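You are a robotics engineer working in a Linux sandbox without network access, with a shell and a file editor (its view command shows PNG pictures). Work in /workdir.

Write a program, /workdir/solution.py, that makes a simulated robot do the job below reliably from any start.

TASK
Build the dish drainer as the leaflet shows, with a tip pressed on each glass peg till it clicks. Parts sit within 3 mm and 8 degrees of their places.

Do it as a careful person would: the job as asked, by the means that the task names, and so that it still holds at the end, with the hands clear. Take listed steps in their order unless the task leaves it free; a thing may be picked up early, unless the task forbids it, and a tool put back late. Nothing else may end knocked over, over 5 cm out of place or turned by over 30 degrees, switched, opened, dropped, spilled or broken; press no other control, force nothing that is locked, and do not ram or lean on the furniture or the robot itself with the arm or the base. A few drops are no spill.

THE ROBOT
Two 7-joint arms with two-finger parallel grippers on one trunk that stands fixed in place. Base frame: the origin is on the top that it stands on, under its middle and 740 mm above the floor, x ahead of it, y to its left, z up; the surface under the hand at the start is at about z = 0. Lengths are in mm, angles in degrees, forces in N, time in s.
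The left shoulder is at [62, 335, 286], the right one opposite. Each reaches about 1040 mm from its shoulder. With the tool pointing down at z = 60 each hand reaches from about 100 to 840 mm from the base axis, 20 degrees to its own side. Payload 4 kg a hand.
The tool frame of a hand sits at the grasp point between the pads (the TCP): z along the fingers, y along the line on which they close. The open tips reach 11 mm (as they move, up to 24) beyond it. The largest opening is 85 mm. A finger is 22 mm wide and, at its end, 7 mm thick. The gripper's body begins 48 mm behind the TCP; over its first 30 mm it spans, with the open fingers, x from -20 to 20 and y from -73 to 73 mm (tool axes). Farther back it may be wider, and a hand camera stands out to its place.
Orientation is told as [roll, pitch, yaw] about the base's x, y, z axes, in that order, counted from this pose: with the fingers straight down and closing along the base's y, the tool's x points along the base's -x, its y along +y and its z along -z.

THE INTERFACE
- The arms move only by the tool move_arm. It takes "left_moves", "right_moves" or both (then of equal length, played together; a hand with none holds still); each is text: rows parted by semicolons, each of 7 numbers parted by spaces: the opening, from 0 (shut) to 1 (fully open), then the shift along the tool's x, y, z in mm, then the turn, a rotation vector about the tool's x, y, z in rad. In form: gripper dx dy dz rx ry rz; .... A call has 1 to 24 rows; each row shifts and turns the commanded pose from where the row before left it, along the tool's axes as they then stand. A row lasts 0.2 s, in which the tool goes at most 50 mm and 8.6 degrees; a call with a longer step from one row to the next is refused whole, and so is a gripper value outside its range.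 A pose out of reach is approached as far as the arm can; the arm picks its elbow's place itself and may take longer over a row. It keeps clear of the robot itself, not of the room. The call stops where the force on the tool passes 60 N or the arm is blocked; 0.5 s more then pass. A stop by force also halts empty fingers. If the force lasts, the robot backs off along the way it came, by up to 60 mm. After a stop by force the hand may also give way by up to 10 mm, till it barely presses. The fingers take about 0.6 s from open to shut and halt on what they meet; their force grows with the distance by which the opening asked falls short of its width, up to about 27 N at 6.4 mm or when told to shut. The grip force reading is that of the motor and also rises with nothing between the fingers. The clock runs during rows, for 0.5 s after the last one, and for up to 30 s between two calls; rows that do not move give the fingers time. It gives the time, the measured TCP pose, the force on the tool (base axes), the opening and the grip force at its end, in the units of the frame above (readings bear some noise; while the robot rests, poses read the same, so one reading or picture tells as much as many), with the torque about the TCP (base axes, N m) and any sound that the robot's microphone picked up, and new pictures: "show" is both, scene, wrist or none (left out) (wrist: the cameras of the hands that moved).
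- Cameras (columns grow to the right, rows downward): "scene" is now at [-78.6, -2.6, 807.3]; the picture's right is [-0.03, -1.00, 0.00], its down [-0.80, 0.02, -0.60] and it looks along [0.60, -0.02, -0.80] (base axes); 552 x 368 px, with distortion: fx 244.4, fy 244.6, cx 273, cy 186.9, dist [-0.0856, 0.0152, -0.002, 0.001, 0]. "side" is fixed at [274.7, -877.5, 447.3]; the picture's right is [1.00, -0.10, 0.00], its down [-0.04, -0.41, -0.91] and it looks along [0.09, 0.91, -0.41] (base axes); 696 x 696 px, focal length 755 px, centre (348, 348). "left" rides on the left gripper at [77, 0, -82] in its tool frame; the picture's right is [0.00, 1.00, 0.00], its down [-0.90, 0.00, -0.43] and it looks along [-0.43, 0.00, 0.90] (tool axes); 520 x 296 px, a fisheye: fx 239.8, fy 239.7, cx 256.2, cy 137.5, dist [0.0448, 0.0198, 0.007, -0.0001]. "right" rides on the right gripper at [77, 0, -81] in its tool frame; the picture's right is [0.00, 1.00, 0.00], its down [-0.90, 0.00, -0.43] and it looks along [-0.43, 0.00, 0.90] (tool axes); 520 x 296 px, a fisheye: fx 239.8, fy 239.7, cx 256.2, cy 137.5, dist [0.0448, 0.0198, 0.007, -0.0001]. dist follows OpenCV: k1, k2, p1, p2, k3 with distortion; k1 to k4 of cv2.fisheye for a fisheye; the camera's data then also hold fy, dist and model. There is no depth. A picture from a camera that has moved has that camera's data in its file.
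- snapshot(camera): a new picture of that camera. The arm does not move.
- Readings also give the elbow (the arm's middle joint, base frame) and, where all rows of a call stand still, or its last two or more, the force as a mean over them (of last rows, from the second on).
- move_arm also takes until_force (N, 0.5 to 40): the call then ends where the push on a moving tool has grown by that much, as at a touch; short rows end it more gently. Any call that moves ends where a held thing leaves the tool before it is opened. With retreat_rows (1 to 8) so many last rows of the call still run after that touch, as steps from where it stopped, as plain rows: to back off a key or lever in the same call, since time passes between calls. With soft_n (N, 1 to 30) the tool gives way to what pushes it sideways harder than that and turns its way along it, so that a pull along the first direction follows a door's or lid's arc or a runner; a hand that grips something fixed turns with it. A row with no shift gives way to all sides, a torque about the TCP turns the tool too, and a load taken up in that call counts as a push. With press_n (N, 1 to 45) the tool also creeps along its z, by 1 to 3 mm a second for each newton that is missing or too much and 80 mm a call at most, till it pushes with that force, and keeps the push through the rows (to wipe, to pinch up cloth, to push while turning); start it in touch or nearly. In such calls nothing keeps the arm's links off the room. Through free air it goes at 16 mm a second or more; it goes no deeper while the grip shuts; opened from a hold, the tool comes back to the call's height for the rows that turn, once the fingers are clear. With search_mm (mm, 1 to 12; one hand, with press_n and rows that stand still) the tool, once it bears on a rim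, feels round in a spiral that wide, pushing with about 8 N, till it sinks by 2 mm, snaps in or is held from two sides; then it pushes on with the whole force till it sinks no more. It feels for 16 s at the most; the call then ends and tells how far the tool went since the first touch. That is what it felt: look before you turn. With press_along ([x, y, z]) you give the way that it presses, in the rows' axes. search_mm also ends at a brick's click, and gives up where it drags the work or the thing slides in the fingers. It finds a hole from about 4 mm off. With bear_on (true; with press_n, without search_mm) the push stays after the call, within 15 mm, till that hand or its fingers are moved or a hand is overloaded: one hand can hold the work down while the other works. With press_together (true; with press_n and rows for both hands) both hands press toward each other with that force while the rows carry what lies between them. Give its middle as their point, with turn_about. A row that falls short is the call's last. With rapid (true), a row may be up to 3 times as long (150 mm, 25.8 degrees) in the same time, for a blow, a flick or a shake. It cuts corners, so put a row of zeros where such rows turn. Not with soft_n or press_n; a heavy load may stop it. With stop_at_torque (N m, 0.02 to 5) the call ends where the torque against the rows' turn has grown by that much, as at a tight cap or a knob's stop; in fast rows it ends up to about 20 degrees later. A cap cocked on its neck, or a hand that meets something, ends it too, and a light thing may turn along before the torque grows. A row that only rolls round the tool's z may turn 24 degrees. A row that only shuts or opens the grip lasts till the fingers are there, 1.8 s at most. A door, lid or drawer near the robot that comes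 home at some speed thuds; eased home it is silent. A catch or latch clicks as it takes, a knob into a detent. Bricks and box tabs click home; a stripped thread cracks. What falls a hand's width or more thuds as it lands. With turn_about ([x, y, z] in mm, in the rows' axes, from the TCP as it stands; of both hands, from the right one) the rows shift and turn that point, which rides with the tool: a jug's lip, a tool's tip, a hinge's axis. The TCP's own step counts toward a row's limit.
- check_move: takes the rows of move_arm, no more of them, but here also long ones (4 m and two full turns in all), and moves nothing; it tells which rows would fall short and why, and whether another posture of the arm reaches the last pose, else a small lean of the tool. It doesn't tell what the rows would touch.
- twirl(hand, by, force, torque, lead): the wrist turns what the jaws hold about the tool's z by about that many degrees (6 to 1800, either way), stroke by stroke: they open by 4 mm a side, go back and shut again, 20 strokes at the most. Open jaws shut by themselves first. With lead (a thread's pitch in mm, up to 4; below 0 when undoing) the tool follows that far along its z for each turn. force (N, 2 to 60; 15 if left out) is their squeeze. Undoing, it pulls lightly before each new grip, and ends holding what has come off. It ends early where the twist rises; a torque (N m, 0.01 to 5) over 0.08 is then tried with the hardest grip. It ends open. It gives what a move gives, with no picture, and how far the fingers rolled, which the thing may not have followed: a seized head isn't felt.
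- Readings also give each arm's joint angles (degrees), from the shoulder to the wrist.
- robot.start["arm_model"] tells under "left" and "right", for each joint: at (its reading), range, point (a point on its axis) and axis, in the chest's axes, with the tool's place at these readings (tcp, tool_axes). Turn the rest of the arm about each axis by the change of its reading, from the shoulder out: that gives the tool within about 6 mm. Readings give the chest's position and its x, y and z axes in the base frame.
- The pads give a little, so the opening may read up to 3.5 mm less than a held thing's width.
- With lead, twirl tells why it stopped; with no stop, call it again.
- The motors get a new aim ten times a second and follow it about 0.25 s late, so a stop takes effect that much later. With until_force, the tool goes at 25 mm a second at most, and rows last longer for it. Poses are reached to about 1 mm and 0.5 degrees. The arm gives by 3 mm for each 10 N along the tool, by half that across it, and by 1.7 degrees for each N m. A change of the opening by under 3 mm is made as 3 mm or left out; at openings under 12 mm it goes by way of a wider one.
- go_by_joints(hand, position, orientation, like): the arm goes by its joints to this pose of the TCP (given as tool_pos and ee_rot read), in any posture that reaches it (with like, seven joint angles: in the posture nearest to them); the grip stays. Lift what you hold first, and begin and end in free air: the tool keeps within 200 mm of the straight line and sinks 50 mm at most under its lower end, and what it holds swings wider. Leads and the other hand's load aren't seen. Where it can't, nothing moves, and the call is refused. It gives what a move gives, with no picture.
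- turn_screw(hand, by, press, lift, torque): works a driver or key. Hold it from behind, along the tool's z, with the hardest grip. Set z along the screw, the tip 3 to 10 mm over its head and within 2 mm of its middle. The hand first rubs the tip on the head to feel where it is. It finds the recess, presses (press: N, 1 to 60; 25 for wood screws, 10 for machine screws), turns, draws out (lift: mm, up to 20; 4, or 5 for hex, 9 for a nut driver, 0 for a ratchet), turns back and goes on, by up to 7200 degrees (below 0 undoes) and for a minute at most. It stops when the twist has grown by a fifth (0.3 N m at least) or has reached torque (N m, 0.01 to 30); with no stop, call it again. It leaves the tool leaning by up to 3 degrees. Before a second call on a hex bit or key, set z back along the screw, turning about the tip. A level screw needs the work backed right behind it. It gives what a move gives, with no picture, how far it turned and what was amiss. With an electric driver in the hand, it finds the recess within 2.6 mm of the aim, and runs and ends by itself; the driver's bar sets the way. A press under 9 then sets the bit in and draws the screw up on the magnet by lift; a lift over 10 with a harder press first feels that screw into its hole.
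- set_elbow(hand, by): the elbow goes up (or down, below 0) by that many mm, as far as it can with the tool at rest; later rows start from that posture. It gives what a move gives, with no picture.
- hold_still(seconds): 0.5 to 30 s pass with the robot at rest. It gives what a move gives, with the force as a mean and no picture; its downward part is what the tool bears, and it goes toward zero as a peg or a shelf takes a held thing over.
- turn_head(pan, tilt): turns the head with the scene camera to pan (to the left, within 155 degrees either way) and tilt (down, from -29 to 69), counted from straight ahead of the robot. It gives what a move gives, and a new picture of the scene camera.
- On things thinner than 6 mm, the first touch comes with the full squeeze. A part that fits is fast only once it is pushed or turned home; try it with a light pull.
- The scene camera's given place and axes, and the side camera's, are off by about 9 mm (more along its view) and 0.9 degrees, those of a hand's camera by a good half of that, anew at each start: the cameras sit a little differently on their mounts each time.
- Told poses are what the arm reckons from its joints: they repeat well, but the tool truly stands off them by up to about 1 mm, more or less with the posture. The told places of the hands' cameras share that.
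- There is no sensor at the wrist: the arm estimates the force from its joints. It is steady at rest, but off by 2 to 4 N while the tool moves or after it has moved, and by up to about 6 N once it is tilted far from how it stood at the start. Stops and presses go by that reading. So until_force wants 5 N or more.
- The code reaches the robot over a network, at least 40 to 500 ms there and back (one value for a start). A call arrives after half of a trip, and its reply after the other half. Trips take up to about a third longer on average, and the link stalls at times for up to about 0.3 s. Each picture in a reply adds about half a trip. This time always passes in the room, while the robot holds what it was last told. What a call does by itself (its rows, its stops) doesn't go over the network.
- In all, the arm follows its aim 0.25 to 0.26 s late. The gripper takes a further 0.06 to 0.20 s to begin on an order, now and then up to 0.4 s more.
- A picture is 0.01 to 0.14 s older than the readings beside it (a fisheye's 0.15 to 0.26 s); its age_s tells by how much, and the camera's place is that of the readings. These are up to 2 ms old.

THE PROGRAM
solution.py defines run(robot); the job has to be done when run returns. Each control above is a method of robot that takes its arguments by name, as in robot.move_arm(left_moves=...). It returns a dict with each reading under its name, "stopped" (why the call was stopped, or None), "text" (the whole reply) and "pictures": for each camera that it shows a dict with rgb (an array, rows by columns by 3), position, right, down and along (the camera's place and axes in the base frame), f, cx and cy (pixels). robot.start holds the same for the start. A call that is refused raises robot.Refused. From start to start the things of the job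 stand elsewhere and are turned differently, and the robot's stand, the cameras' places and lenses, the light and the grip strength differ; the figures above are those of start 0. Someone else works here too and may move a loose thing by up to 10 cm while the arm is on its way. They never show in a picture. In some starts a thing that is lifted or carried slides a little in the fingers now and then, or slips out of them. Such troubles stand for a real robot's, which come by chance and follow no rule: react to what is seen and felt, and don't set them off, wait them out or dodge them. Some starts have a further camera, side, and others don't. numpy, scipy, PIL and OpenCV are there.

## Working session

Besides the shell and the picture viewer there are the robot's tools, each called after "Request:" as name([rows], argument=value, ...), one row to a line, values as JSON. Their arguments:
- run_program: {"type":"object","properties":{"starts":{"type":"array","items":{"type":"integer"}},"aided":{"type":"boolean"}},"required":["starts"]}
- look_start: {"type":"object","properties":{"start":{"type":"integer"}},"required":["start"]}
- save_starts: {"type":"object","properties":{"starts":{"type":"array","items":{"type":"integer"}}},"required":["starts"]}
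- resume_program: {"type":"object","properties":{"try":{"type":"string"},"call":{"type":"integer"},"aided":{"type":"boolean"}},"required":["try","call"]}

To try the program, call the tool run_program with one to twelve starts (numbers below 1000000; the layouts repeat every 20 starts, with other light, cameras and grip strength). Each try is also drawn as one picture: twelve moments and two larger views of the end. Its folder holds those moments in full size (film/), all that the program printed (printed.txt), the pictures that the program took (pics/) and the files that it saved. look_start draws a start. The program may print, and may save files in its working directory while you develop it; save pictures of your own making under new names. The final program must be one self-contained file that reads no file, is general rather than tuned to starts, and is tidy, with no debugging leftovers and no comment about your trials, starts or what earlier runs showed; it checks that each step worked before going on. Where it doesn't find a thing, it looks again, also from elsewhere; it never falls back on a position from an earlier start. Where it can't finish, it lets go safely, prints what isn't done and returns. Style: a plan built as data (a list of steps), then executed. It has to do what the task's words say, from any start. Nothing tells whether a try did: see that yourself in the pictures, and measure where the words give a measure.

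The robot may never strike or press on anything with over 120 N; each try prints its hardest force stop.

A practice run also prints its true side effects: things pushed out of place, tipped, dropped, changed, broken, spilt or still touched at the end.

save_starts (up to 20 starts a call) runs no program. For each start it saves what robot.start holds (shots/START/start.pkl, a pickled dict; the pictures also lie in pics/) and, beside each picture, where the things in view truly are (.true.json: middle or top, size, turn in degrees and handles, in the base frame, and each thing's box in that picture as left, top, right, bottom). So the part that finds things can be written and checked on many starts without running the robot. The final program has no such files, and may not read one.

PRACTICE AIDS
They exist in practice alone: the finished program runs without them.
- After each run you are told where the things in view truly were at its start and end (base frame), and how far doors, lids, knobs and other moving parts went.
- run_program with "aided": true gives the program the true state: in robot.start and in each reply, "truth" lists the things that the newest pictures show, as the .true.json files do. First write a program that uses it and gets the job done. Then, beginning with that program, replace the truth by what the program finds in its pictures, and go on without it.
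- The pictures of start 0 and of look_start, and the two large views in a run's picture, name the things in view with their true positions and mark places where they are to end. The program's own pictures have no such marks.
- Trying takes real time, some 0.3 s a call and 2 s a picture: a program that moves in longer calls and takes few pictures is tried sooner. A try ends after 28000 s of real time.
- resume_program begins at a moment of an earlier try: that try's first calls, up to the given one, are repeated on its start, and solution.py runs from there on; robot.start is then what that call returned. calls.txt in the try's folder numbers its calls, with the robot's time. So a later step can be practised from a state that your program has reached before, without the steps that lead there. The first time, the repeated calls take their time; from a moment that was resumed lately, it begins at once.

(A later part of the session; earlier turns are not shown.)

```bash
cd /workdir && wc -l src/*.py && cat mk.sh && cat src/a_geometry.py src/b_models.py
```

```text
   216 src/a_geometry.py
   107 src/b_models.py
    81 src/b_parts.py
    15 src/b_plan.py
   192 src/c_vision.py
   233 src/d_arm.py
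   395 src/e_scene.py
   176 src/f_paths.py
   145 src/g_looking.py
    73 src/h_choosing.py
   191 src/i_handling.py
    98 src/j_job.py
    89 src/z_dev.py
  2011 total
#!/bin/bash
# mk.sh [extra files]: builds solution.py with the development hooks
cd /workdir; for f in src/[a-y]_*.py; do cat $f; echo; echo; done > solution.py; cat src/z_dev.py "$@" >> solution.py; python3 -c "
import time;t=time.time();exec(compile(open('solution.py').read(),'s','exec'));_print('ok',round(time.time()-t,2),[(k.name,len(k.grasps),len(k.hull),len(k.skin)) for k in KINDS])"
import itertools
from collections import namedtuple

import cv2
import numpy as np
from scipy.optimize import linprog
from scipy.spatial.transform import Rotation

# ---------------------------------------------------------------- poses (4 x 4, mm)

X, Y, Z = np.eye(3)


def unit(v):
    v = np.asarray(v, float)
    return v / (np.linalg.norm(v, axis=-1, keepdims=True) + 1e-12)


def pose(at=(0, 0, 0), axes=np.eye(3)):
    T = np.eye(4)
    T[:3, :3], T[:3, 3] = axes, at
    return T


def shift(x=0.0, y=0.0, z=0.0):
    return pose((x, y, z))


def turn(axis, degrees):
    return pose(axes=cv2.Rodrigues(np.asarray(axis, float) * np.radians(degrees))[0])


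def inverse(T):
    return pose(-T[:3, :3].T @ T[:3, 3], T[:3, :3].T)


def carry(T, points):
    return np.asarray(points, float) @ T[:3, :3].T + T[:3, 3]


def twist_of(T):
    """A pose as six numbers: its shift and its rotation vector."""
    return np.r_[T[:3, 3], Rotation.from_matrix(T[:3, :3]).as_rotvec()]


def from_twist(v):
    return pose(v[:3], cv2.Rodrigues(np.array(v[3:], float))[0])


def gap_between(A, B):
    """Distance in mm and angle in degrees between two poses."""
    v = twist_of(inverse(A) @ B)
    return np.linalg.norm(v[:3]), np.degrees(np.linalg.norm(v[3:]))


def axes_along(z, x=X):
    """Axes with this z, and with x as near to the given one as it can be."""
    z = unit(z)
    y = np.cross(z, x)
    y = unit(y if np.linalg.norm(y) > 1e-6 else np.cross(z, Y))
    return np.column_stack([np.cross(y, z), y, z])


# ---------------------------------------------------------------- solid models

BOX, ROD, BALL, DISC = range(4)
Solid = namedtuple("Solid", "kind centre axes half colour")


def box(xs, ys, zs, colour):
    span = np.array([xs, ys, zs], float)
    return Solid(BOX, span.mean(1), np.eye(3), abs(span[:, 1] - span[:, 0]) / 2, colour)


def rod(start, end, radius, colour):
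    start, end = np.array(start, float), np.array(end, float)
    half = (radius, radius, np.linalg.norm(end - start) / 2)
    return Solid(ROD, (start + end) / 2, axes_along(end - start), half, colour)


def post(x, y, zs, radius, colour):
    return rod((x, y, zs[0]), (x, y, zs[1]), radius, colour)


def ball(centre, half, colour):
    return Solid(BALL, centre, np.eye(3), half, colour)


def mouth(centre, normal, radius, colour):
    """The dark opening of a hole, as a disc just over its face."""
    return Solid(DISC, np.add(centre, 0.03 * unit(normal)), axes_along(normal), (radius, radius, 0.01), colour)


def fence(x, y, half_x, half_y, wall, zs, colour, radius=0.0):
    """Four walls round a rectangle, given by its outer size and the outer radius of its corners."""
    long, short = half_x - radius, half_y - max(radius, wall)
    solids = ([box((x - long, x + long), (y + s * (half_y - wall), y + s * half_y), zs, colour) for s in (-1, 1)]
              + [box((x + s * (half_x - wall), x + s * half_x), (y - short, y + short), zs, colour) for s in (-1, 1)])
    for degrees in np.arange(22.5, 360, 45) if radius else ():
        axes = turn(Z, degrees)[:3, :3]
        centre = (x, y, np.mean(zs)) + np.sign(axes[:, 0]) * (long, short, 0) + (0.96 * radius - wall / 2) * axes[:, 0]
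        solids.append(Solid(BOX, centre, axes, (wall / 2, 0.39 * radius, np.ptp(zs) / 2), colour))
    return solids


class Model:
    """A set of convex solids that can be moved, joined, looked at and measured against."""

    def __init__(self, kind, centre, axes, half, colour):
        self.kind, self.centre, self.axes, self.half, self.colour = kind, centre, axes, half, colour

    @classmethod
    def of(cls, solids):
        return cls(*(np.array(column) for column in zip(*solids)))

    @classmethod
    def joined(cls, models):
        return cls(*(np.concatenate(column) for column in zip(*(m.columns() for m in models))))

    def columns(self):
        return self.kind, self.centre, self.axes, self.half, self.colour

    def only(self, chosen):
        return Model(*(column[chosen] for column in self.columns()))

    def at(self, T):
        return Model(self.kind, carry(T, self.centre), T[:3, :3] @ self.axes, self.half, self.colour)

    def cast(self, eye, rays):
        """For each ray from the eye: distance to the first solid, its index (or -1) and its normal there."""
        to = self.centre - eye
        along = rays @ to.T
        reach = (self.half ** 2).sum(1)
        i, j = np.nonzero(((to ** 2).sum(1) - along ** 2 < reach) & (along > -np.sqrt(reach)))
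        o = (np.einsum("nab,na->nb", self.axes, -to) / self.half)[j]
        d = np.einsum("nab,na->nb", self.axes[j], rays[i]) / self.half[j] + 1e-12
        kind = self.kind[j][:, None]
        curved = (kind == BALL) | ((kind != BOX) & (np.arange(3) < 2))
        near = np.where(curved, -np.inf, (-np.sign(d) - o) / d)
        far = np.where(curved, np.inf, (np.sign(d) - o) / d)
        a, b, c = (d * d * curved).sum(1) + 1e-18, (o * d * curved).sum(1), (o * o * curved).sum(1) - 1
        root = np.sqrt(np.maximum(b * b - a * c, 0))
        enter = np.maximum(near.max(1), (-b - root) / a)
        hit = np.nonzero((enter < np.minimum(far.min(1), (-b + root) / a)) & (enter > 0))[0]
        hit = hit[np.argsort(-enter[hit])]
        spot = o[hit] + d[hit] * enter[hit, None]
        flat = near[hit] >= enter[hit, None]
        facing = np.where(flat.any(1, keepdims=True), flat, curved[hit]) * spot / self.half[j[hit]]
        distance, index, normal = np.full(len(rays), np.inf), np.full(len(rays), -1), np.zeros((len(rays), 3))
        distance[i[hit]], index[i[hit]] = enter[hit], j[hit]
        normal[i[hit]] = unit(np.einsum("nab,nb->na", self.axes[j[hit]], facing))
        return distance, index, normal

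    def outline(self, eye, spacing):
        """Points and tangents along the solids' edges and, as the eye sees them, their silhouettes."""
        points, tangents = [], []
        for kind, centre, axes, half in zip(self.kind, self.centre, self.axes, self.half):
            step = spacing * np.linalg.norm(centre - eye)
            seen_from = axes.T @ (eye - centre) / half
            curves = []

            def line(middle, k):
                n = max(1, int(2 * half[k] / step))
                curves.append((middle + np.outer((np.arange(n) + 0.5) * 2 / n - 1, np.eye(3)[k]),
                               np.tile(np.eye(3)[k], (n, 1))))

            def ring(middle, u, v):
                n = 4 * max(3, int(1.6 * half[0] / step))
                angle = (np.arange(n)[:, None] + 0.5) * 2 * np.pi / n
                curves.append((middle + np.cos(angle) * u + np.sin(angle) * v, np.cos(angle) * v - np.sin(angle) * u))

            if kind == BOX:
                for k, s, t in itertools.product(range(3), (-1, 1), (-1, 1)):
                    if s * seen_from[(k + 1) % 3] > 1 or t * seen_from[(k + 2) % 3] > 1:
                        line(np.roll([0.0, s, t], k), k)
            elif kind == BALL:
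                far = max(np.linalg.norm(seen_from), 1.01)
                u, v, w = axes_along(seen_from).T
                ring(w / far, *(np.sqrt(1 - 1 / far ** 2) * np.array([u, v])))
            else:
                ring(Z, X, Y)
                far = np.linalg.norm(seen_from[:2])
                if kind == ROD:
                    ring(-Z, X, Y)
                    for s in (-1, 1) if far > 1 else ():
                        angle = np.arctan2(seen_from[1], seen_from[0]) + s * np.arccos(1 / far)
                        line(np.array([np.cos(angle), np.sin(angle), 0]), 2)
            for p, t in curves:
                points.append(centre + (p * half) @ axes.T)
                tangents.append((t * half) @ axes.T)
        return np.vstack(points), unit(np.vstack(tangents))

    def clearance(self, points):
        """Distance of each point from the nearest solid, below zero inside."""
        q = abs(np.einsum("nab,pna->pnb", self.axes, points[:, None] - self.centre))
        round_ = self.kind != BOX
        q[:, round_, 0] = np.hypot(q[:, round_, 0], q[:, round_, 1])
        q[:, round_, 1] = -1e3
        q -= self.half
        return (np.linalg.norm(np.maximum(q, 0), axis=2) + np.minimum(q.max(2), 0)).min(1)


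def ball_gap(balls, solids):
    """The least room between balls (x, y, z, radius) and a model."""
    low, high = balls[:, :3].min(0), balls[:, :3].max(0)
    size = np.einsum("nab,nb->na", abs(solids.axes), solids.half) + 110
    near = solids.only(((solids.centre + size > low) & (solids.centre - size < high)).all(1))
    return (near.clearance(balls[:, :3]) - balls[:, 3]).min() if len(near.kind) else 60.0


def balls_at(T, balls):
    return np.column_stack([carry(T, balls[:, :3]), balls[:, 3]])


def as_solids(balls):
    return Model.of([ball(b[:3], (b[3],) * 3, UNKNOWN) for b in balls if b[3] > 8])
# ---------------------------------------------------------------- the kit, the room and the hands

CREAM, MAT, SLATE, WOOD = (222, 220, 208), (116, 119, 131), (72, 72, 78), (178, 140, 96)
TEAL, DEEP_TEAL, BAMBOO, STEEL = (42, 138, 134), (22, 78, 78), (205, 155, 80), (150, 145, 140)
HOLE, SHADE, BLACK, RED = (45, 38, 30), (95, 94, 86), (32, 31, 30), (170, 50, 45)
UNKNOWN = (np.nan,) * 3

# The kit's frame lies on the table under the tray's middle, x toward the leaflet.
MAT_TOP, TRAY_FLOOR, SOCKET_TOP, PIN_TOP, FENCE_TOP = 11.0, 21.0, 42.0, 35.0, 34.4
BOARD_X, BOARD_Y, TRAY_X, TRAY_Y = (-174, 118), (-418, 418), 108, 156
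SOCKETS = [(78, 64 * k) for k in (2, 1, 0, -1, -2)]
RAIL_XS, RAIL_Y, PIN_SPAN = (20, -80), 42, 96
POT_XY = (-30, -112)
HOOP_HOLES = [31 * (k - 2.5) for k in range(6)]
PEG_STANDS = [(77.5, -200 - 47 * k) for k in range(5)]
HOOP_STANDS = [(29.5, 212 + 34 * k) for k in range(6)]
DIVIDER_STAND = (-27.5, -345)

TRAY = Model.of(
    [box((-TRAY_X, TRAY_X), (-TRAY_Y, TRAY_Y), (MAT_TOP, TRAY_FLOOR), CREAM)]
    + fence(0, 0, TRAY_X, TRAY_Y, 3.7, (TRAY_FLOOR, 28.3), CREAM)
    + fence(*POT_XY, 48.85, 31.85, 3.2, (TRAY_FLOOR, FENCE_TOP), CREAM)
    + [post(x, y, (TRAY_FLOOR, SOCKET_TOP), 10.7, CREAM) for x, y in SOCKETS]
    + [mouth((x, y, SOCKET_TOP), Z, 6.1, SHADE) for x, y in SOCKETS]
    + [post(x, RAIL_Y + s * PIN_SPAN, (TRAY_FLOOR, PIN_TOP), 3.7, CREAM) for x in RAIL_XS for s in (-1, 1)])
BOARD = Model.of(
    [box(BOARD_X, BOARD_Y, (0, MAT_TOP - 1), WOOD),
     box(np.add(BOARD_X, (2, -2)), np.add(BOARD_Y, (2, -2)), (MAT_TOP - 1, MAT_TOP), MAT)]
    + [post(x, y, (MAT_TOP, 29), 12.6, SLATE) for x, y in PEG_STANDS]
    + [box((x - 9, x + 9), (194, 402), (MAT_TOP, 31), SLATE) for x in (-20.5, 79.5)]
    + [box(DIVIDER_STAND[0] + s * np.array([2.4, 12]), DIVIDER_STAND[1] + np.array([-25.6, 25.6]), (MAT_TOP, 31), SLATE)
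       for s in (-1, 1)])
KIT = Model.joined([TRAY, BOARD])
TABLE_X, TABLE_Y = (-430, 360), (-720, 720)
TABLE = Model.of([box(TABLE_X, TABLE_Y, (-40, 0), WOOD)])
ROOM = Model.joined([
    Model.of([box((365, 600), (-1500, 1500), (-40, 1500), UNKNOWN),
              box((-1500, 600), (725, 900), (-40, 1500), UNKNOWN),
              box((-50, 600), (-1500, -740), (-40, 700), UNKNOWN),
              box((325, 400), (-218, 218), (0, 245), UNKNOWN), box((200, 330), (-218, 218), (0, 55), UNKNOWN)]),
    Model.of([box((0, 318), (-218, 218), (-12, 0), UNKNOWN)]).at(shift(149) @ turn(Y, -54))])
TRUNK = Model.of([post(0, 0, (0, 85), 50, UNKNOWN), box((-90, 72), (-28, 28), (60, 114), UNKNOWN),
                  rod((0, 0, 100), (-130, 0, 700), 25, UNKNOWN), ball((-110, 0, 790), (70, 70, 70), UNKNOWN)])

FULL_OPENING = 85.0


def finger_end(opening):
    """How far the fingers reach beyond the TCP at this opening."""
    return 24.0 - 57.15 + np.sqrt(57.15 ** 2 - (opening / 2 - 5.3) ** 2)


def finger_model(opening):
    """The two pads as the hand's camera sees them."""
    end, y = finger_end(opening), opening / 2
    return Model.of([box((-10.8, 8.7), (s * y, s * (y + 7.6)), (end - 37, end), BLACK) for s in (-1, 1)])


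def hand_mask(opening):
    """What else of the hand hides things from a camera."""
    end, y = finger_end(opening), opening / 2
    return Model.of([box((-21, 21), (-62, 62), (-140, -52), UNKNOWN)]
                    + [box((-8, 8), (s * (y + 7), s * (y + 16)), (end - 45, end - 7), UNKNOWN) for s in (-1, 1)]
                    + [box((-21, 21), (s * max(y - 6, 4), s * (y + 42)), (-60, end - 39), UNKNOWN) for s in (-1, 1)])


def hand_balls(opening):
    """The hand as rows of x, y, z, radius in the tool's frame: the fingers, and the rest."""
    end, y = finger_end(opening), opening / 2
    finger = ([(x, y + 3.6, end - z, 3.6) for x in (-7.4, 0, 7.4) for z in (3.6, 10, 18, 26, 34)]
              + [(x, y + out, end, 0) for x in (-11, 11) for out in (0, 7.2)]
              + [(0, y + 7, end - 11, 5), (0, y + 8, end - 19, 6), (0, y + 9, end - 28, 6.5)])
    link = ([(x, y + 13, end - 47, 11) for x in (-7, 7)]
            + [(0, y + 22, end - 52, 12), (0, 21 + 0.6 * y, -58, 19), (0, 36 + 0.5 * y, -62, 16),
               (0, 49 + 0.12 * y, -66 - 0.5 * y, 14), (0, 30, -92, 20)])
    body = ([(0, 0, -68, 20), (0, 0, -105, 40), (0, 0, -140, 41), (0, 0, -180, 42), (0, 0, -220, 44), (0, 0, -260, 46),
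             (88, 0, -94, 21), (60, 0, -108, 12), (-48, 0, -100, 19), (-48, 0, -124, 19)]
            + [(56, side, -164, 24) for side in (-28, 0, 28)])
    mirror = (1, -1, 1, 1)
    return np.vstack([finger, np.multiply(finger, mirror)]), np.vstack([link, np.multiply(link, mirror), body])


# ---------------------------------------------------------------- the parts, each upright with its foot at z = 0

def hoop_solids():
    solids = [rod((-31.5, 0, 92), (31.5, 0, 92), 6, TEAL)]
    for s in (-1, 1):
        bends = [(50 * s, 0, 0), (50 * s, 0, 80), (46.5 * s, 0, 88.5), (38 * s, 0, 92), (31.5 * s, 0, 92)]
        solids += [rod(a, b, 2.3, STEEL) for a, b in zip(bends, bends[1:])]
    return solids


PEG_MODEL = Model.of([post(0, 0, (0, 88.4), 5.85, BAMBOO), post(0, 0, (88.4, 97.6), 3.9, BAMBOO)])
TIP_MODEL = Model.of([post(0, 0, (0, 15), 8.4, TEAL), ball((0, 0, 15), (8.39, 8.39, 5.3), TEAL),
                      mouth((0, 0, 0), -Z, 4.2, (8, 25, 25))])
RAIL_MODEL = Model.of([box((-12.1, 12.1), (-106, 106), (0, 22), BAMBOO)]
                      + [mouth((0, y, 22), Z, 2.45, HOLE) for y in HOOP_HOLES]
                      + [mouth((0, s * PIN_SPAN, z), n, 3.9, HOLE) for s in (-1, 1) for z, n in ((22, Z), (0, -Z))])
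HOOP_MODEL = Model.of(hoop_solids())
POT_MODEL = Model.of(fence(0, 0, 45, 28, 2.5, (0, 77.6), TEAL, 6)
                     + fence(0, 0, 42.5, 25.5, 0.2, (4, 77.4), DEEP_TEAL, 3.5)
                     + [box((-42.5, 42.5), (-25.5, 25.5), zs, colour)
                        for zs, colour in (((0, 1), TEAL), ((1, 4), np.multiply(DEEP_TEAL, 0.7)))]
                     + [box((s * 2.65, s * 4.75), (t * 25.5, t * 21.1), zs, colour) for s in (-1, 1) for t in (-1, 1)
                        for zs, colour in (((4, 75.9), DEEP_TEAL), ((75.9, 76), TEAL))])
DIVIDER_MODEL = Model.of([box((-5.85, 5.85), (-17.6, 17.6), (76, 94), CREAM),
                          box((-1.85, 1.85), (-24.2, 24.2), (0, 76), CREAM)])
```

```bash
cd /workdir && cat src/b_parts.py src/b_plan.py src/d_arm.py
```

```text
# ---------------------------------------------------------------- how each part can lie and be held

# T: the tool in the part's frame; play: degrees by which the part may stand askew about the tool's x.
Grasp = namedtuple("Grasp", "T width opening cost play")
STEEP = (0, 15, -15, 30, -30, 45, -45)
SLANTED = (45, -45, 55, -55)
CROSSWISE = (90, -90, 70, -70, 110, -110)
OVERTURNED = (135, -135)


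def pinches(point, closing, width, spare, pasts, tilts=STEEP, sides=(0,), approach=-Z, cost=0.0, play=0.4):
    """Grasps with this point between the pads, the fingers' ends so far past it and their middle beside it."""
    grasps = []
    for tilt, past, side in itertools.product(tilts, pasts, sides):
        z = carry(turn(closing, tilt), approach)
        T = pose(point, np.column_stack([np.cross(closing, z), closing, z])) @ shift(side, 0, past - finger_end(width))
        price = cost + 0.02 * min(abs(tilt), 60) + 0.02 * abs(side) + 0.5 * (1 - (past + 1) / (max(pasts) + 1))
        grasps.append(Grasp(T, width, min(width + spare, FULL_OPENING), price, play))
    return grasps


def thinned(points, cell):
    return points[np.unique(np.round(points / cell), axis=0, return_index=True)[1]]


def edge_points(model):
    return thinned(np.vstack([model.outline(1e4 * eye, 5e-4)[0] for eye in (*np.eye(3), *-np.eye(3))]), 1.5)


class Kind:
    """A sort of part. Its rests are the ways it can lie, the handiest first; it may be set down in the first few."""

    def __init__(self, name, count, model, colour, turns, rests, handy, grasps):
        self.name, self.count, self.model, self.colour = name, count, model, colour
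        self.symmetries = [turn(Z, 360 * k / turns) for k in range(turns)]
        self.round = turns > 2
        self.hull, self.tinted = edge_points(model), edge_points(model.only((model.colour == colour).all(1)))
        self.middle = (self.hull.min(0) + self.hull.max(0)) / 2
        self.size = np.linalg.norm(np.ptp(self.hull, axis=0))
        self.skin = np.pad(thinned(self.hull, 14), ((0, 0), (0, 1)), constant_values=3)
        self.rests = [rest @ shift(*-self.middle) for rest in rests]
        self.handy = self.rests[:handy]
        self.grasps = [grasp for grasp in sorted(grasps, key=lambda grasp: grasp.cost)
                       if ball_gap(balls_at(grasp.T, hand_balls(grasp.width)[1]), model) > 0]

    def nearest(self, T, like):
        """Of the poses that look the same as this one, the nearest to another."""
        if self.round:
            return pose(T[:3, 3], axes_along(T[:3, 2], like[:3, 0]))
        return min((T @ symmetry for symmetry in self.symmetries), key=lambda S: gap_between(S, like)[1])


UPRIGHT, UPSIDE_DOWN = np.eye(4), turn(Y, 180)

PEG = Kind("glass peg", 5, PEG_MODEL, BAMBOO, 12, [UPRIGHT, turn(Y, 90)], 2,
           pinches((0, 0, 70), Y, 11.7, 16, (28, 20, 12), tilts=(0, 15, -15, 30, -30))
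           + pinches((0, 0, 65), Y, 11.7, 16, (3,), tilts=SLANTED, sides=(-8, 8))
           + pinches((0, 0, 50), Y, 11.7, 16, (3,), tilts=CROSSWISE[:2]))
TIP = Kind("peg tip", 5, TIP_MODEL, TEAL, 12, [UPRIGHT, turn(Y, 90), UPSIDE_DOWN], 3,
           pinches((0, 0, 8), Y, 16.8, 14, (5.5, 3, 1), tilts=(0, 15, -15, 30, -30))
           + pinches((0, 0, 8), Y, 16.8, 14, (4.5, 2.5), tilts=SLANTED, sides=(-6.5, 6.5))
           + pinches((0, 0, 7), Y, 16.8, 14, (4,), tilts=OVERTURNED, sides=(0, -4, 4))
           + pinches((0, 0, 8), Y, 16.8, 14, (4,), tilts=CROSSWISE + (180, 160, -160))
           + pinches((0, 0, 8), Y, 16.8, 6, (4.5,), tilts=(0,), cost=0.8)
           + pinches((0, 0, 8), Y, 16.8, 6, (4.5,), tilts=SLANTED, sides=(-6.5, 6.5), cost=0.8))
RAIL = Kind("bamboo rail", 2, RAIL_MODEL, BAMBOO, 2, [UPRIGHT, turn(X, 90), turn(Y, 90), UPSIDE_DOWN], 2,
            [grasp for y in (-15, 15, 45, -45, 75, -75)
             for grasp in pinches((0, y, 12), X, 24.2, 10, (7, 3, 0), cost=0.01 * abs(y + 15))]
            + [grasp for closing, approach, width in ((X, Z, 24.2), (Z, X, 22), (-Z, X, 22)) for y in (-55, 55)
               for grasp in pinches((0, y, 11), closing, width, 14, (2,), SLANTED, approach=approach, cost=1)])
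HOOP = Kind("plate hoop", 6, HOOP_MODEL, TEAL, 2, [UPRIGHT, turn(X, 90)], 0,
            pinches((0, 0, 92), Y, 12, 8, (8, 5), tilts=(0, 15, -15, 30, -30), play=2.5)
            + [grasp for x in (-50, 50) for grasp in
               pinches((x, 0, 68), X, 4.6, 14, (2,), tilts=SLANTED, sides=(-8.5, 8.5), cost=1)])
POT = Kind("cutlery pot", 1, POT_MODEL, TEAL, 2, [UPRIGHT, turn(X, 90), turn(Y, 90), UPSIDE_DOWN], 3,
           pinches((0, 0, 64), Y, 56, 16, (12, 5), tilts=STEEP + OVERTURNED)
           + [grasp for s in (-1, 1) for grasp in pinches((s * 43.75, 0, 70), X, 2.5, 16, (8, 4), cost=1.2)])
DIVIDER = Kind("pot divider", 1, DIVIDER_MODEL, CREAM, 2, [UPRIGHT, turn(Y, 90)], 0,
               pinches((0, 0, 86), X, 11.7, 14, (7, 4), tilts=(0, 15, -15, 30, -30))
               + pinches((0, 0, 86), Y, 35.2, 12, (3,), tilts=STEEP + SLANTED, sides=(0, -8, 8), cost=1))
KINDS = [PEG, TIP, RAIL, HOOP, POT, DIVIDER]
# ---------------------------------------------------------------- the plan, in the leaflet's order

# place: the part's pose in the kit's frame; depth: how far it goes in; hosts: the steps whose parts take it.
Slot = namedtuple("Slot", "name kind place depth hosts clicks", defaults=((), False))

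STANDS = {PEG: PEG_STANDS, HOOP: HOOP_STANDS, DIVIDER: [DIVIDER_STAND]}
PLAN = (
    [Slot(f"peg {k + 1}", PEG, shift(x, y, TRAY_FLOOR), 21) for k, (x, y) in enumerate(SOCKETS)]
    + [Slot(f"tip {k + 1}", TIP, shift(x, y, TRAY_FLOOR + 88.4), 9.2, (f"peg {k + 1}",), clicks=True)
       for k, (x, y) in enumerate(SOCKETS)]
    + [Slot(f"rail {k + 1}", RAIL, shift(x, RAIL_Y, TRAY_FLOOR), 14) for k, x in enumerate(RAIL_XS)]
    + [Slot(f"hoop {k + 1}", HOOP, shift(np.mean(RAIL_XS), RAIL_Y + y, 27), 16, ("rail 1", "rail 2"))
       for k, y in enumerate(HOOP_HOLES)]
    + [Slot("pot", POT, shift(*POT_XY, TRAY_FLOOR), 13.4),
       Slot("divider", DIVIDER, shift(*POT_XY, TRAY_FLOOR + 4), 72, ("pot",))])
# ---------------------------------------------------------------- the arms

HAND_DOWN = pose(axes=np.diag([-1.0, 1, -1]))
STILL = np.zeros((2, 6))
ENDLESS = np.array([True, False, True, False, True, False, True])


class Kinematics:
    """One arm's joints (radians), for choosing postures and foreseeing joint moves."""

    def __init__(self, told, chest):
        self.points = carry(chest, told["point"])
        self.axes = unit(np.array(told["axis"]) @ chest[:3, :3].T)
        self.zero = np.radians(told["at"])
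        self.limits = np.radians(told["range"])
        x, _, z = np.array(told["tool_axes"], float)
        self.tool = chest @ pose(told["tcp"], axes_along(z, x))
        self.foot = self.points[0] * (1, 1, 0)
        self.sense = np.sign(self.axes[0, 2])

    def forward(self, joints):
        """For each posture: the joints' points and axes, and the tool's pose."""
        n = len(joints)
        turns = Rotation.from_rotvec(((joints - self.zero)[..., None] * self.axes).reshape(-1, 3))
        turns = turns.as_matrix().reshape(n, 7, 3, 3)
        R, p = np.tile(np.eye(3), (n, 1, 1)), np.zeros((n, 3))
        points, axes = np.empty((n, 7, 3)), np.empty((n, 7, 3))
        for k in range(7):
            points[:, k], axes[:, k] = R @ self.points[k] + p, R @ self.axes[k]
            R = R @ turns[:, k]
            p = points[:, k] - R @ self.points[k]
        tools = np.tile(np.eye(4), (n, 1, 1))
        tools[:, :3, :3], tools[:, :3, 3] = R @ self.tool[:3, :3], R @ self.tool[:3, 3] + p
        return points, axes, tools

    def strain(self, joints):
        """How awkward each posture is, and the slope of that."""
        half = (self.limits[:, 1] - self.limits[:, 0]) / 2
        used = ((joints - self.limits.mean(1)) / half).clip(-1.05, 1.05)
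        sideways = np.array([0, 0, 0.25, 0, 0.04, 0, 0.02])
        return (used ** 10 + sideways * joints ** 2).sum(1), 10 * used ** 9 / half + 2 * sideways * joints

    def solve(self, targets, seeds, ease=0.0, rounds=24):
        """The postures near the seeds that reach the targets, and which of them do so inside the limits."""
        joints = np.array(seeds, float)
        for k in range(rounds):
            points, axes, tools = self.forward(joints)
            miss = np.hstack([(targets[:, :3, 3] - tools[:, :3, 3]) / 400,
                              Rotation.from_matrix(targets[:, :3, :3] @ tools[:, :3, :3].swapaxes(1, 2)).as_rotvec()])
            J = np.concatenate([np.cross(axes, tools[:, None, :3, 3] - points) / 400, axes], 2).swapaxes(1, 2)
            wish = (-ease * self.strain(joints)[1]).clip(-0.3, 0.3) * (k < rounds - 5)
            rest = miss[..., None] - J @ wish[..., None]
            step = wish + (J.swapaxes(1, 2) @ np.linalg.solve(J @ J.swapaxes(1, 2) + 0.002 * np.eye(6), rest))[..., 0]
            joints += step / np.maximum(1, abs(step).max(1, keepdims=True) / 0.5)
            if ease:
                joints = np.where(ENDLESS, (joints + np.pi) % (2 * np.pi) - np.pi, joints)
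        margin = np.radians([10, 6, 10, 4, 10, 5, 10])
        inside = ((joints > self.limits[:, 0] + margin) & (joints < self.limits[:, 1] - margin)).all(1)
        return joints, inside & (np.linalg.norm(miss, axis=1) < 0.004) & (joints[:, 3] > np.radians(18))

    def seeds(self, target):
        wrist = carry(target, (0, 0, -310)) - self.foot
        bearing = self.sense * np.arctan2(wrist[1], wrist[0])
        return [[bearing + 0.6 * elbow, 0.5, elbow, 1.6, -0.4 * elbow, 1.1, roll]
                for elbow in (-0.9, 0, 0.9) for roll in (-1.6, 1.6)]

    def link_balls(self, points):
        """The upper arm and the forearm as balls."""
        along = np.vstack([np.linspace(points[1], points[3], 8)[2:], np.linspace(points[3], points[5], 7)[1:]])
        return np.column_stack([along, np.full(len(along), 56.0)])

    def column(self):
        return Model.of([rod(self.foot, self.foot + 170 * Z, 47, UNKNOWN),
                         rod(self.foot + 170 * Z, self.foot + 335 * Z, 60, UNKNOWN)])


def twists_between(start, end, step):
    """A straight move as rows of at most this length."""
    distance, angle = gap_between(start, end)
    count = int(max(distance / step, angle / 7) + 1)
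    spin = twist_of(inverse(start) @ end)[3:] / count
    axes = [start[:3, :3] @ cv2.Rodrigues(k * spin)[0] for k in range(count)]
    return [np.r_[(end - start)[:3, 3] @ R / count, spin] for R in axes]


class Setback(Exception):
    """An action did not go as planned."""


class Slipped(Setback):
    """The thing in hand has left the fingers."""


class Arm:
    """One arm's readings and plain moves. Poses are true ones: told ones, set right by what the camera saw."""

    def __init__(self, rig, name):
        self.rig, self.name = rig, name
        start = rig.reading
        chest = pose(start["chest position"], Rotation.from_matrix(np.transpose(start["chest axes"])).as_matrix())
        self.kin = Kinematics(start["arm_model"][name], chest)
        self.asked = min(self.opening, FULL_OPENING)
        self.error, self.steady = np.eye(4), self.told
        self.mount = None
        self.load, self.job, self.held_width = None, None, None

    def read(self, what):
        return self.rig.reading[f"{self.name}_{what}"]

    @property
    def told(self):
        turned = Rotation.from_euler("xyz", self.read("ee_rot"), degrees=True).as_matrix()
        return pose(self.read("tool_pos"), turned) @ HAND_DOWN

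    @property
    def T(self):
        return self.error @ self.told

    @property
    def aim(self):
        """The tool's pose without the jitter of its joints; moves are counted from here."""
        return self.error @ self.steady

    @property
    def joints(self):
        return np.radians(self.read("joint angles"))

    @property
    def opening(self):
        return self.read("gripper_width")

    @property
    def push(self):
        """The upward force on the tool."""
        return self.read("contact_force")[2]

    @property
    def clicked(self):
        heard = self.rig.reading["text"].partition("heard:")[2].partition("\n")[0]
        return "snap" in heard or "click" in heard

    def play(self, twists, **options):
        """One call of rows, each a shift and a turn of the tool. Returns why it was stopped, if it was."""
        rows = "; ".join(" ".join(f"{value:.5f}" for value in (self.asked / FULL_OPENING, *twist)) for twist in twists)
        self.rig.call("move_arm", **{f"{self.name}_moves": rows}, **options)
        due = self.steady
        for twist in twists:
            due = due @ from_twist(twist)
        self.steady = self.told
        if np.any(twists):
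            jitter = (self.steady - due)[:3, 3]
            self.steady[:3, 3] -= 0.7 * jitter * (abs(jitter) < 1.2)
        else:
            self.steady[:3, 3] = due[:3, 3]
        return self.rig.reading["stopped"]

    def glide(self, *poses, step=40.0, **options):
        """Straight through the poses. Returns why the move was stopped, if it was."""
        legs = zip((self.aim, *poses), poses, np.broadcast_to(step, len(poses)))
        twists = [twist for leg in legs for twist in twists_between(*leg)]
        for k in range(0, len(twists), 24):
            stopped = self.play(twists[k:k + 24], **options)
            if stopped:
                return stopped
        return None

    def grip(self, opening):
        self.asked = float(np.clip(opening, 0, FULL_OPENING))
        self.play(STILL)

    def check_load(self):
        left = "left the tool" in (self.rig.reading.get("stopped") or "")
        if self.load and (left or self.opening < self.held_width - 2.5):
            raise Slipped(f"the {self.load.kind.name} slipped out of the {self.name} hand")

    def swing(self, joints, T):
        """By the joints to this pose, in this posture."""
        told = inverse(self.error) @ T @ HAND_DOWN
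        self.rig.call("go_by_joints", hand=self.name, position=told[:3, 3].tolist(), like=np.degrees(joints).tolist(),
                      orientation=Rotation.from_matrix(told[:3, :3]).as_euler("xyz", degrees=True).tolist())
        self.steady = self.told
        return self.rig.reading["stopped"]

    def look(self):
        """A view from the hand's camera; its chain is the tool's frame and the camera's mount."""
        self.play(STILL, show="wrist")
        pictures = self.rig.reading["pictures"]
        picture = pictures.get(self.name) or self.rig.robot.snapshot(camera=self.name)["pictures"][self.name]
        if self.mount is None:
            self.mount = Frame(inverse(self.told) @ camera_pose(picture), (4, 4, 8), 0.6)
        tool = Frame(self.T, 0.4, 0.08)
        robot = [Body(finger_model(self.opening), [tool]), Body(hand_mask(self.opening), [tool]),
                 Body(Model.joined([self.kin.column(), self.rig.other(self).solids()]), [])]
        if self.load:
            robot.append(Body(self.load.kind.model, [tool] + self.load.chain))
        return View(picture, [tool, self.mount], robot)

    def adopt(self, view):
        """Takes over where the newest view shows the tool to be."""
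        self.error = view.chain[0].T @ inverse(self.told)

    def balls(self):
        points, _, _ = self.kin.forward(self.joints[None])
        return np.vstack([self.kin.link_balls(points[0]), balls_at(self.T, np.vstack(hand_balls(self.opening)))])

    def solids(self):
        return Model.joined([as_solids(self.balls()), self.kin.column()])


def camera_pose(picture):
    return pose(picture["position"], axes_along(picture["along"], picture["right"]))


class Rig:
    """The robot and its newest readings."""

    def __init__(self, robot):
        self.robot, self.reading = robot, robot.start
        self.arms = [Arm(self, "left"), Arm(self, "right")]

    def call(self, control, **arguments):
        try:
            self.reading = getattr(self.robot, control)(**arguments)
        except self.robot.Refused as refusal:
            raise Setback(f"{control} was refused: {refusal}") from None

    def other(self, arm):
        return self.arms[arm is self.arms[0]]

    def head_view(self, pan, tilt):
        self.call("turn_head", pan=pan, tilt=tilt)
        picture = self.reading["pictures"]["scene"]
        return View(picture, [Frame(camera_pose(picture), 12, 1.5)], [Body(arm.solids(), []) for arm in self.arms])
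```

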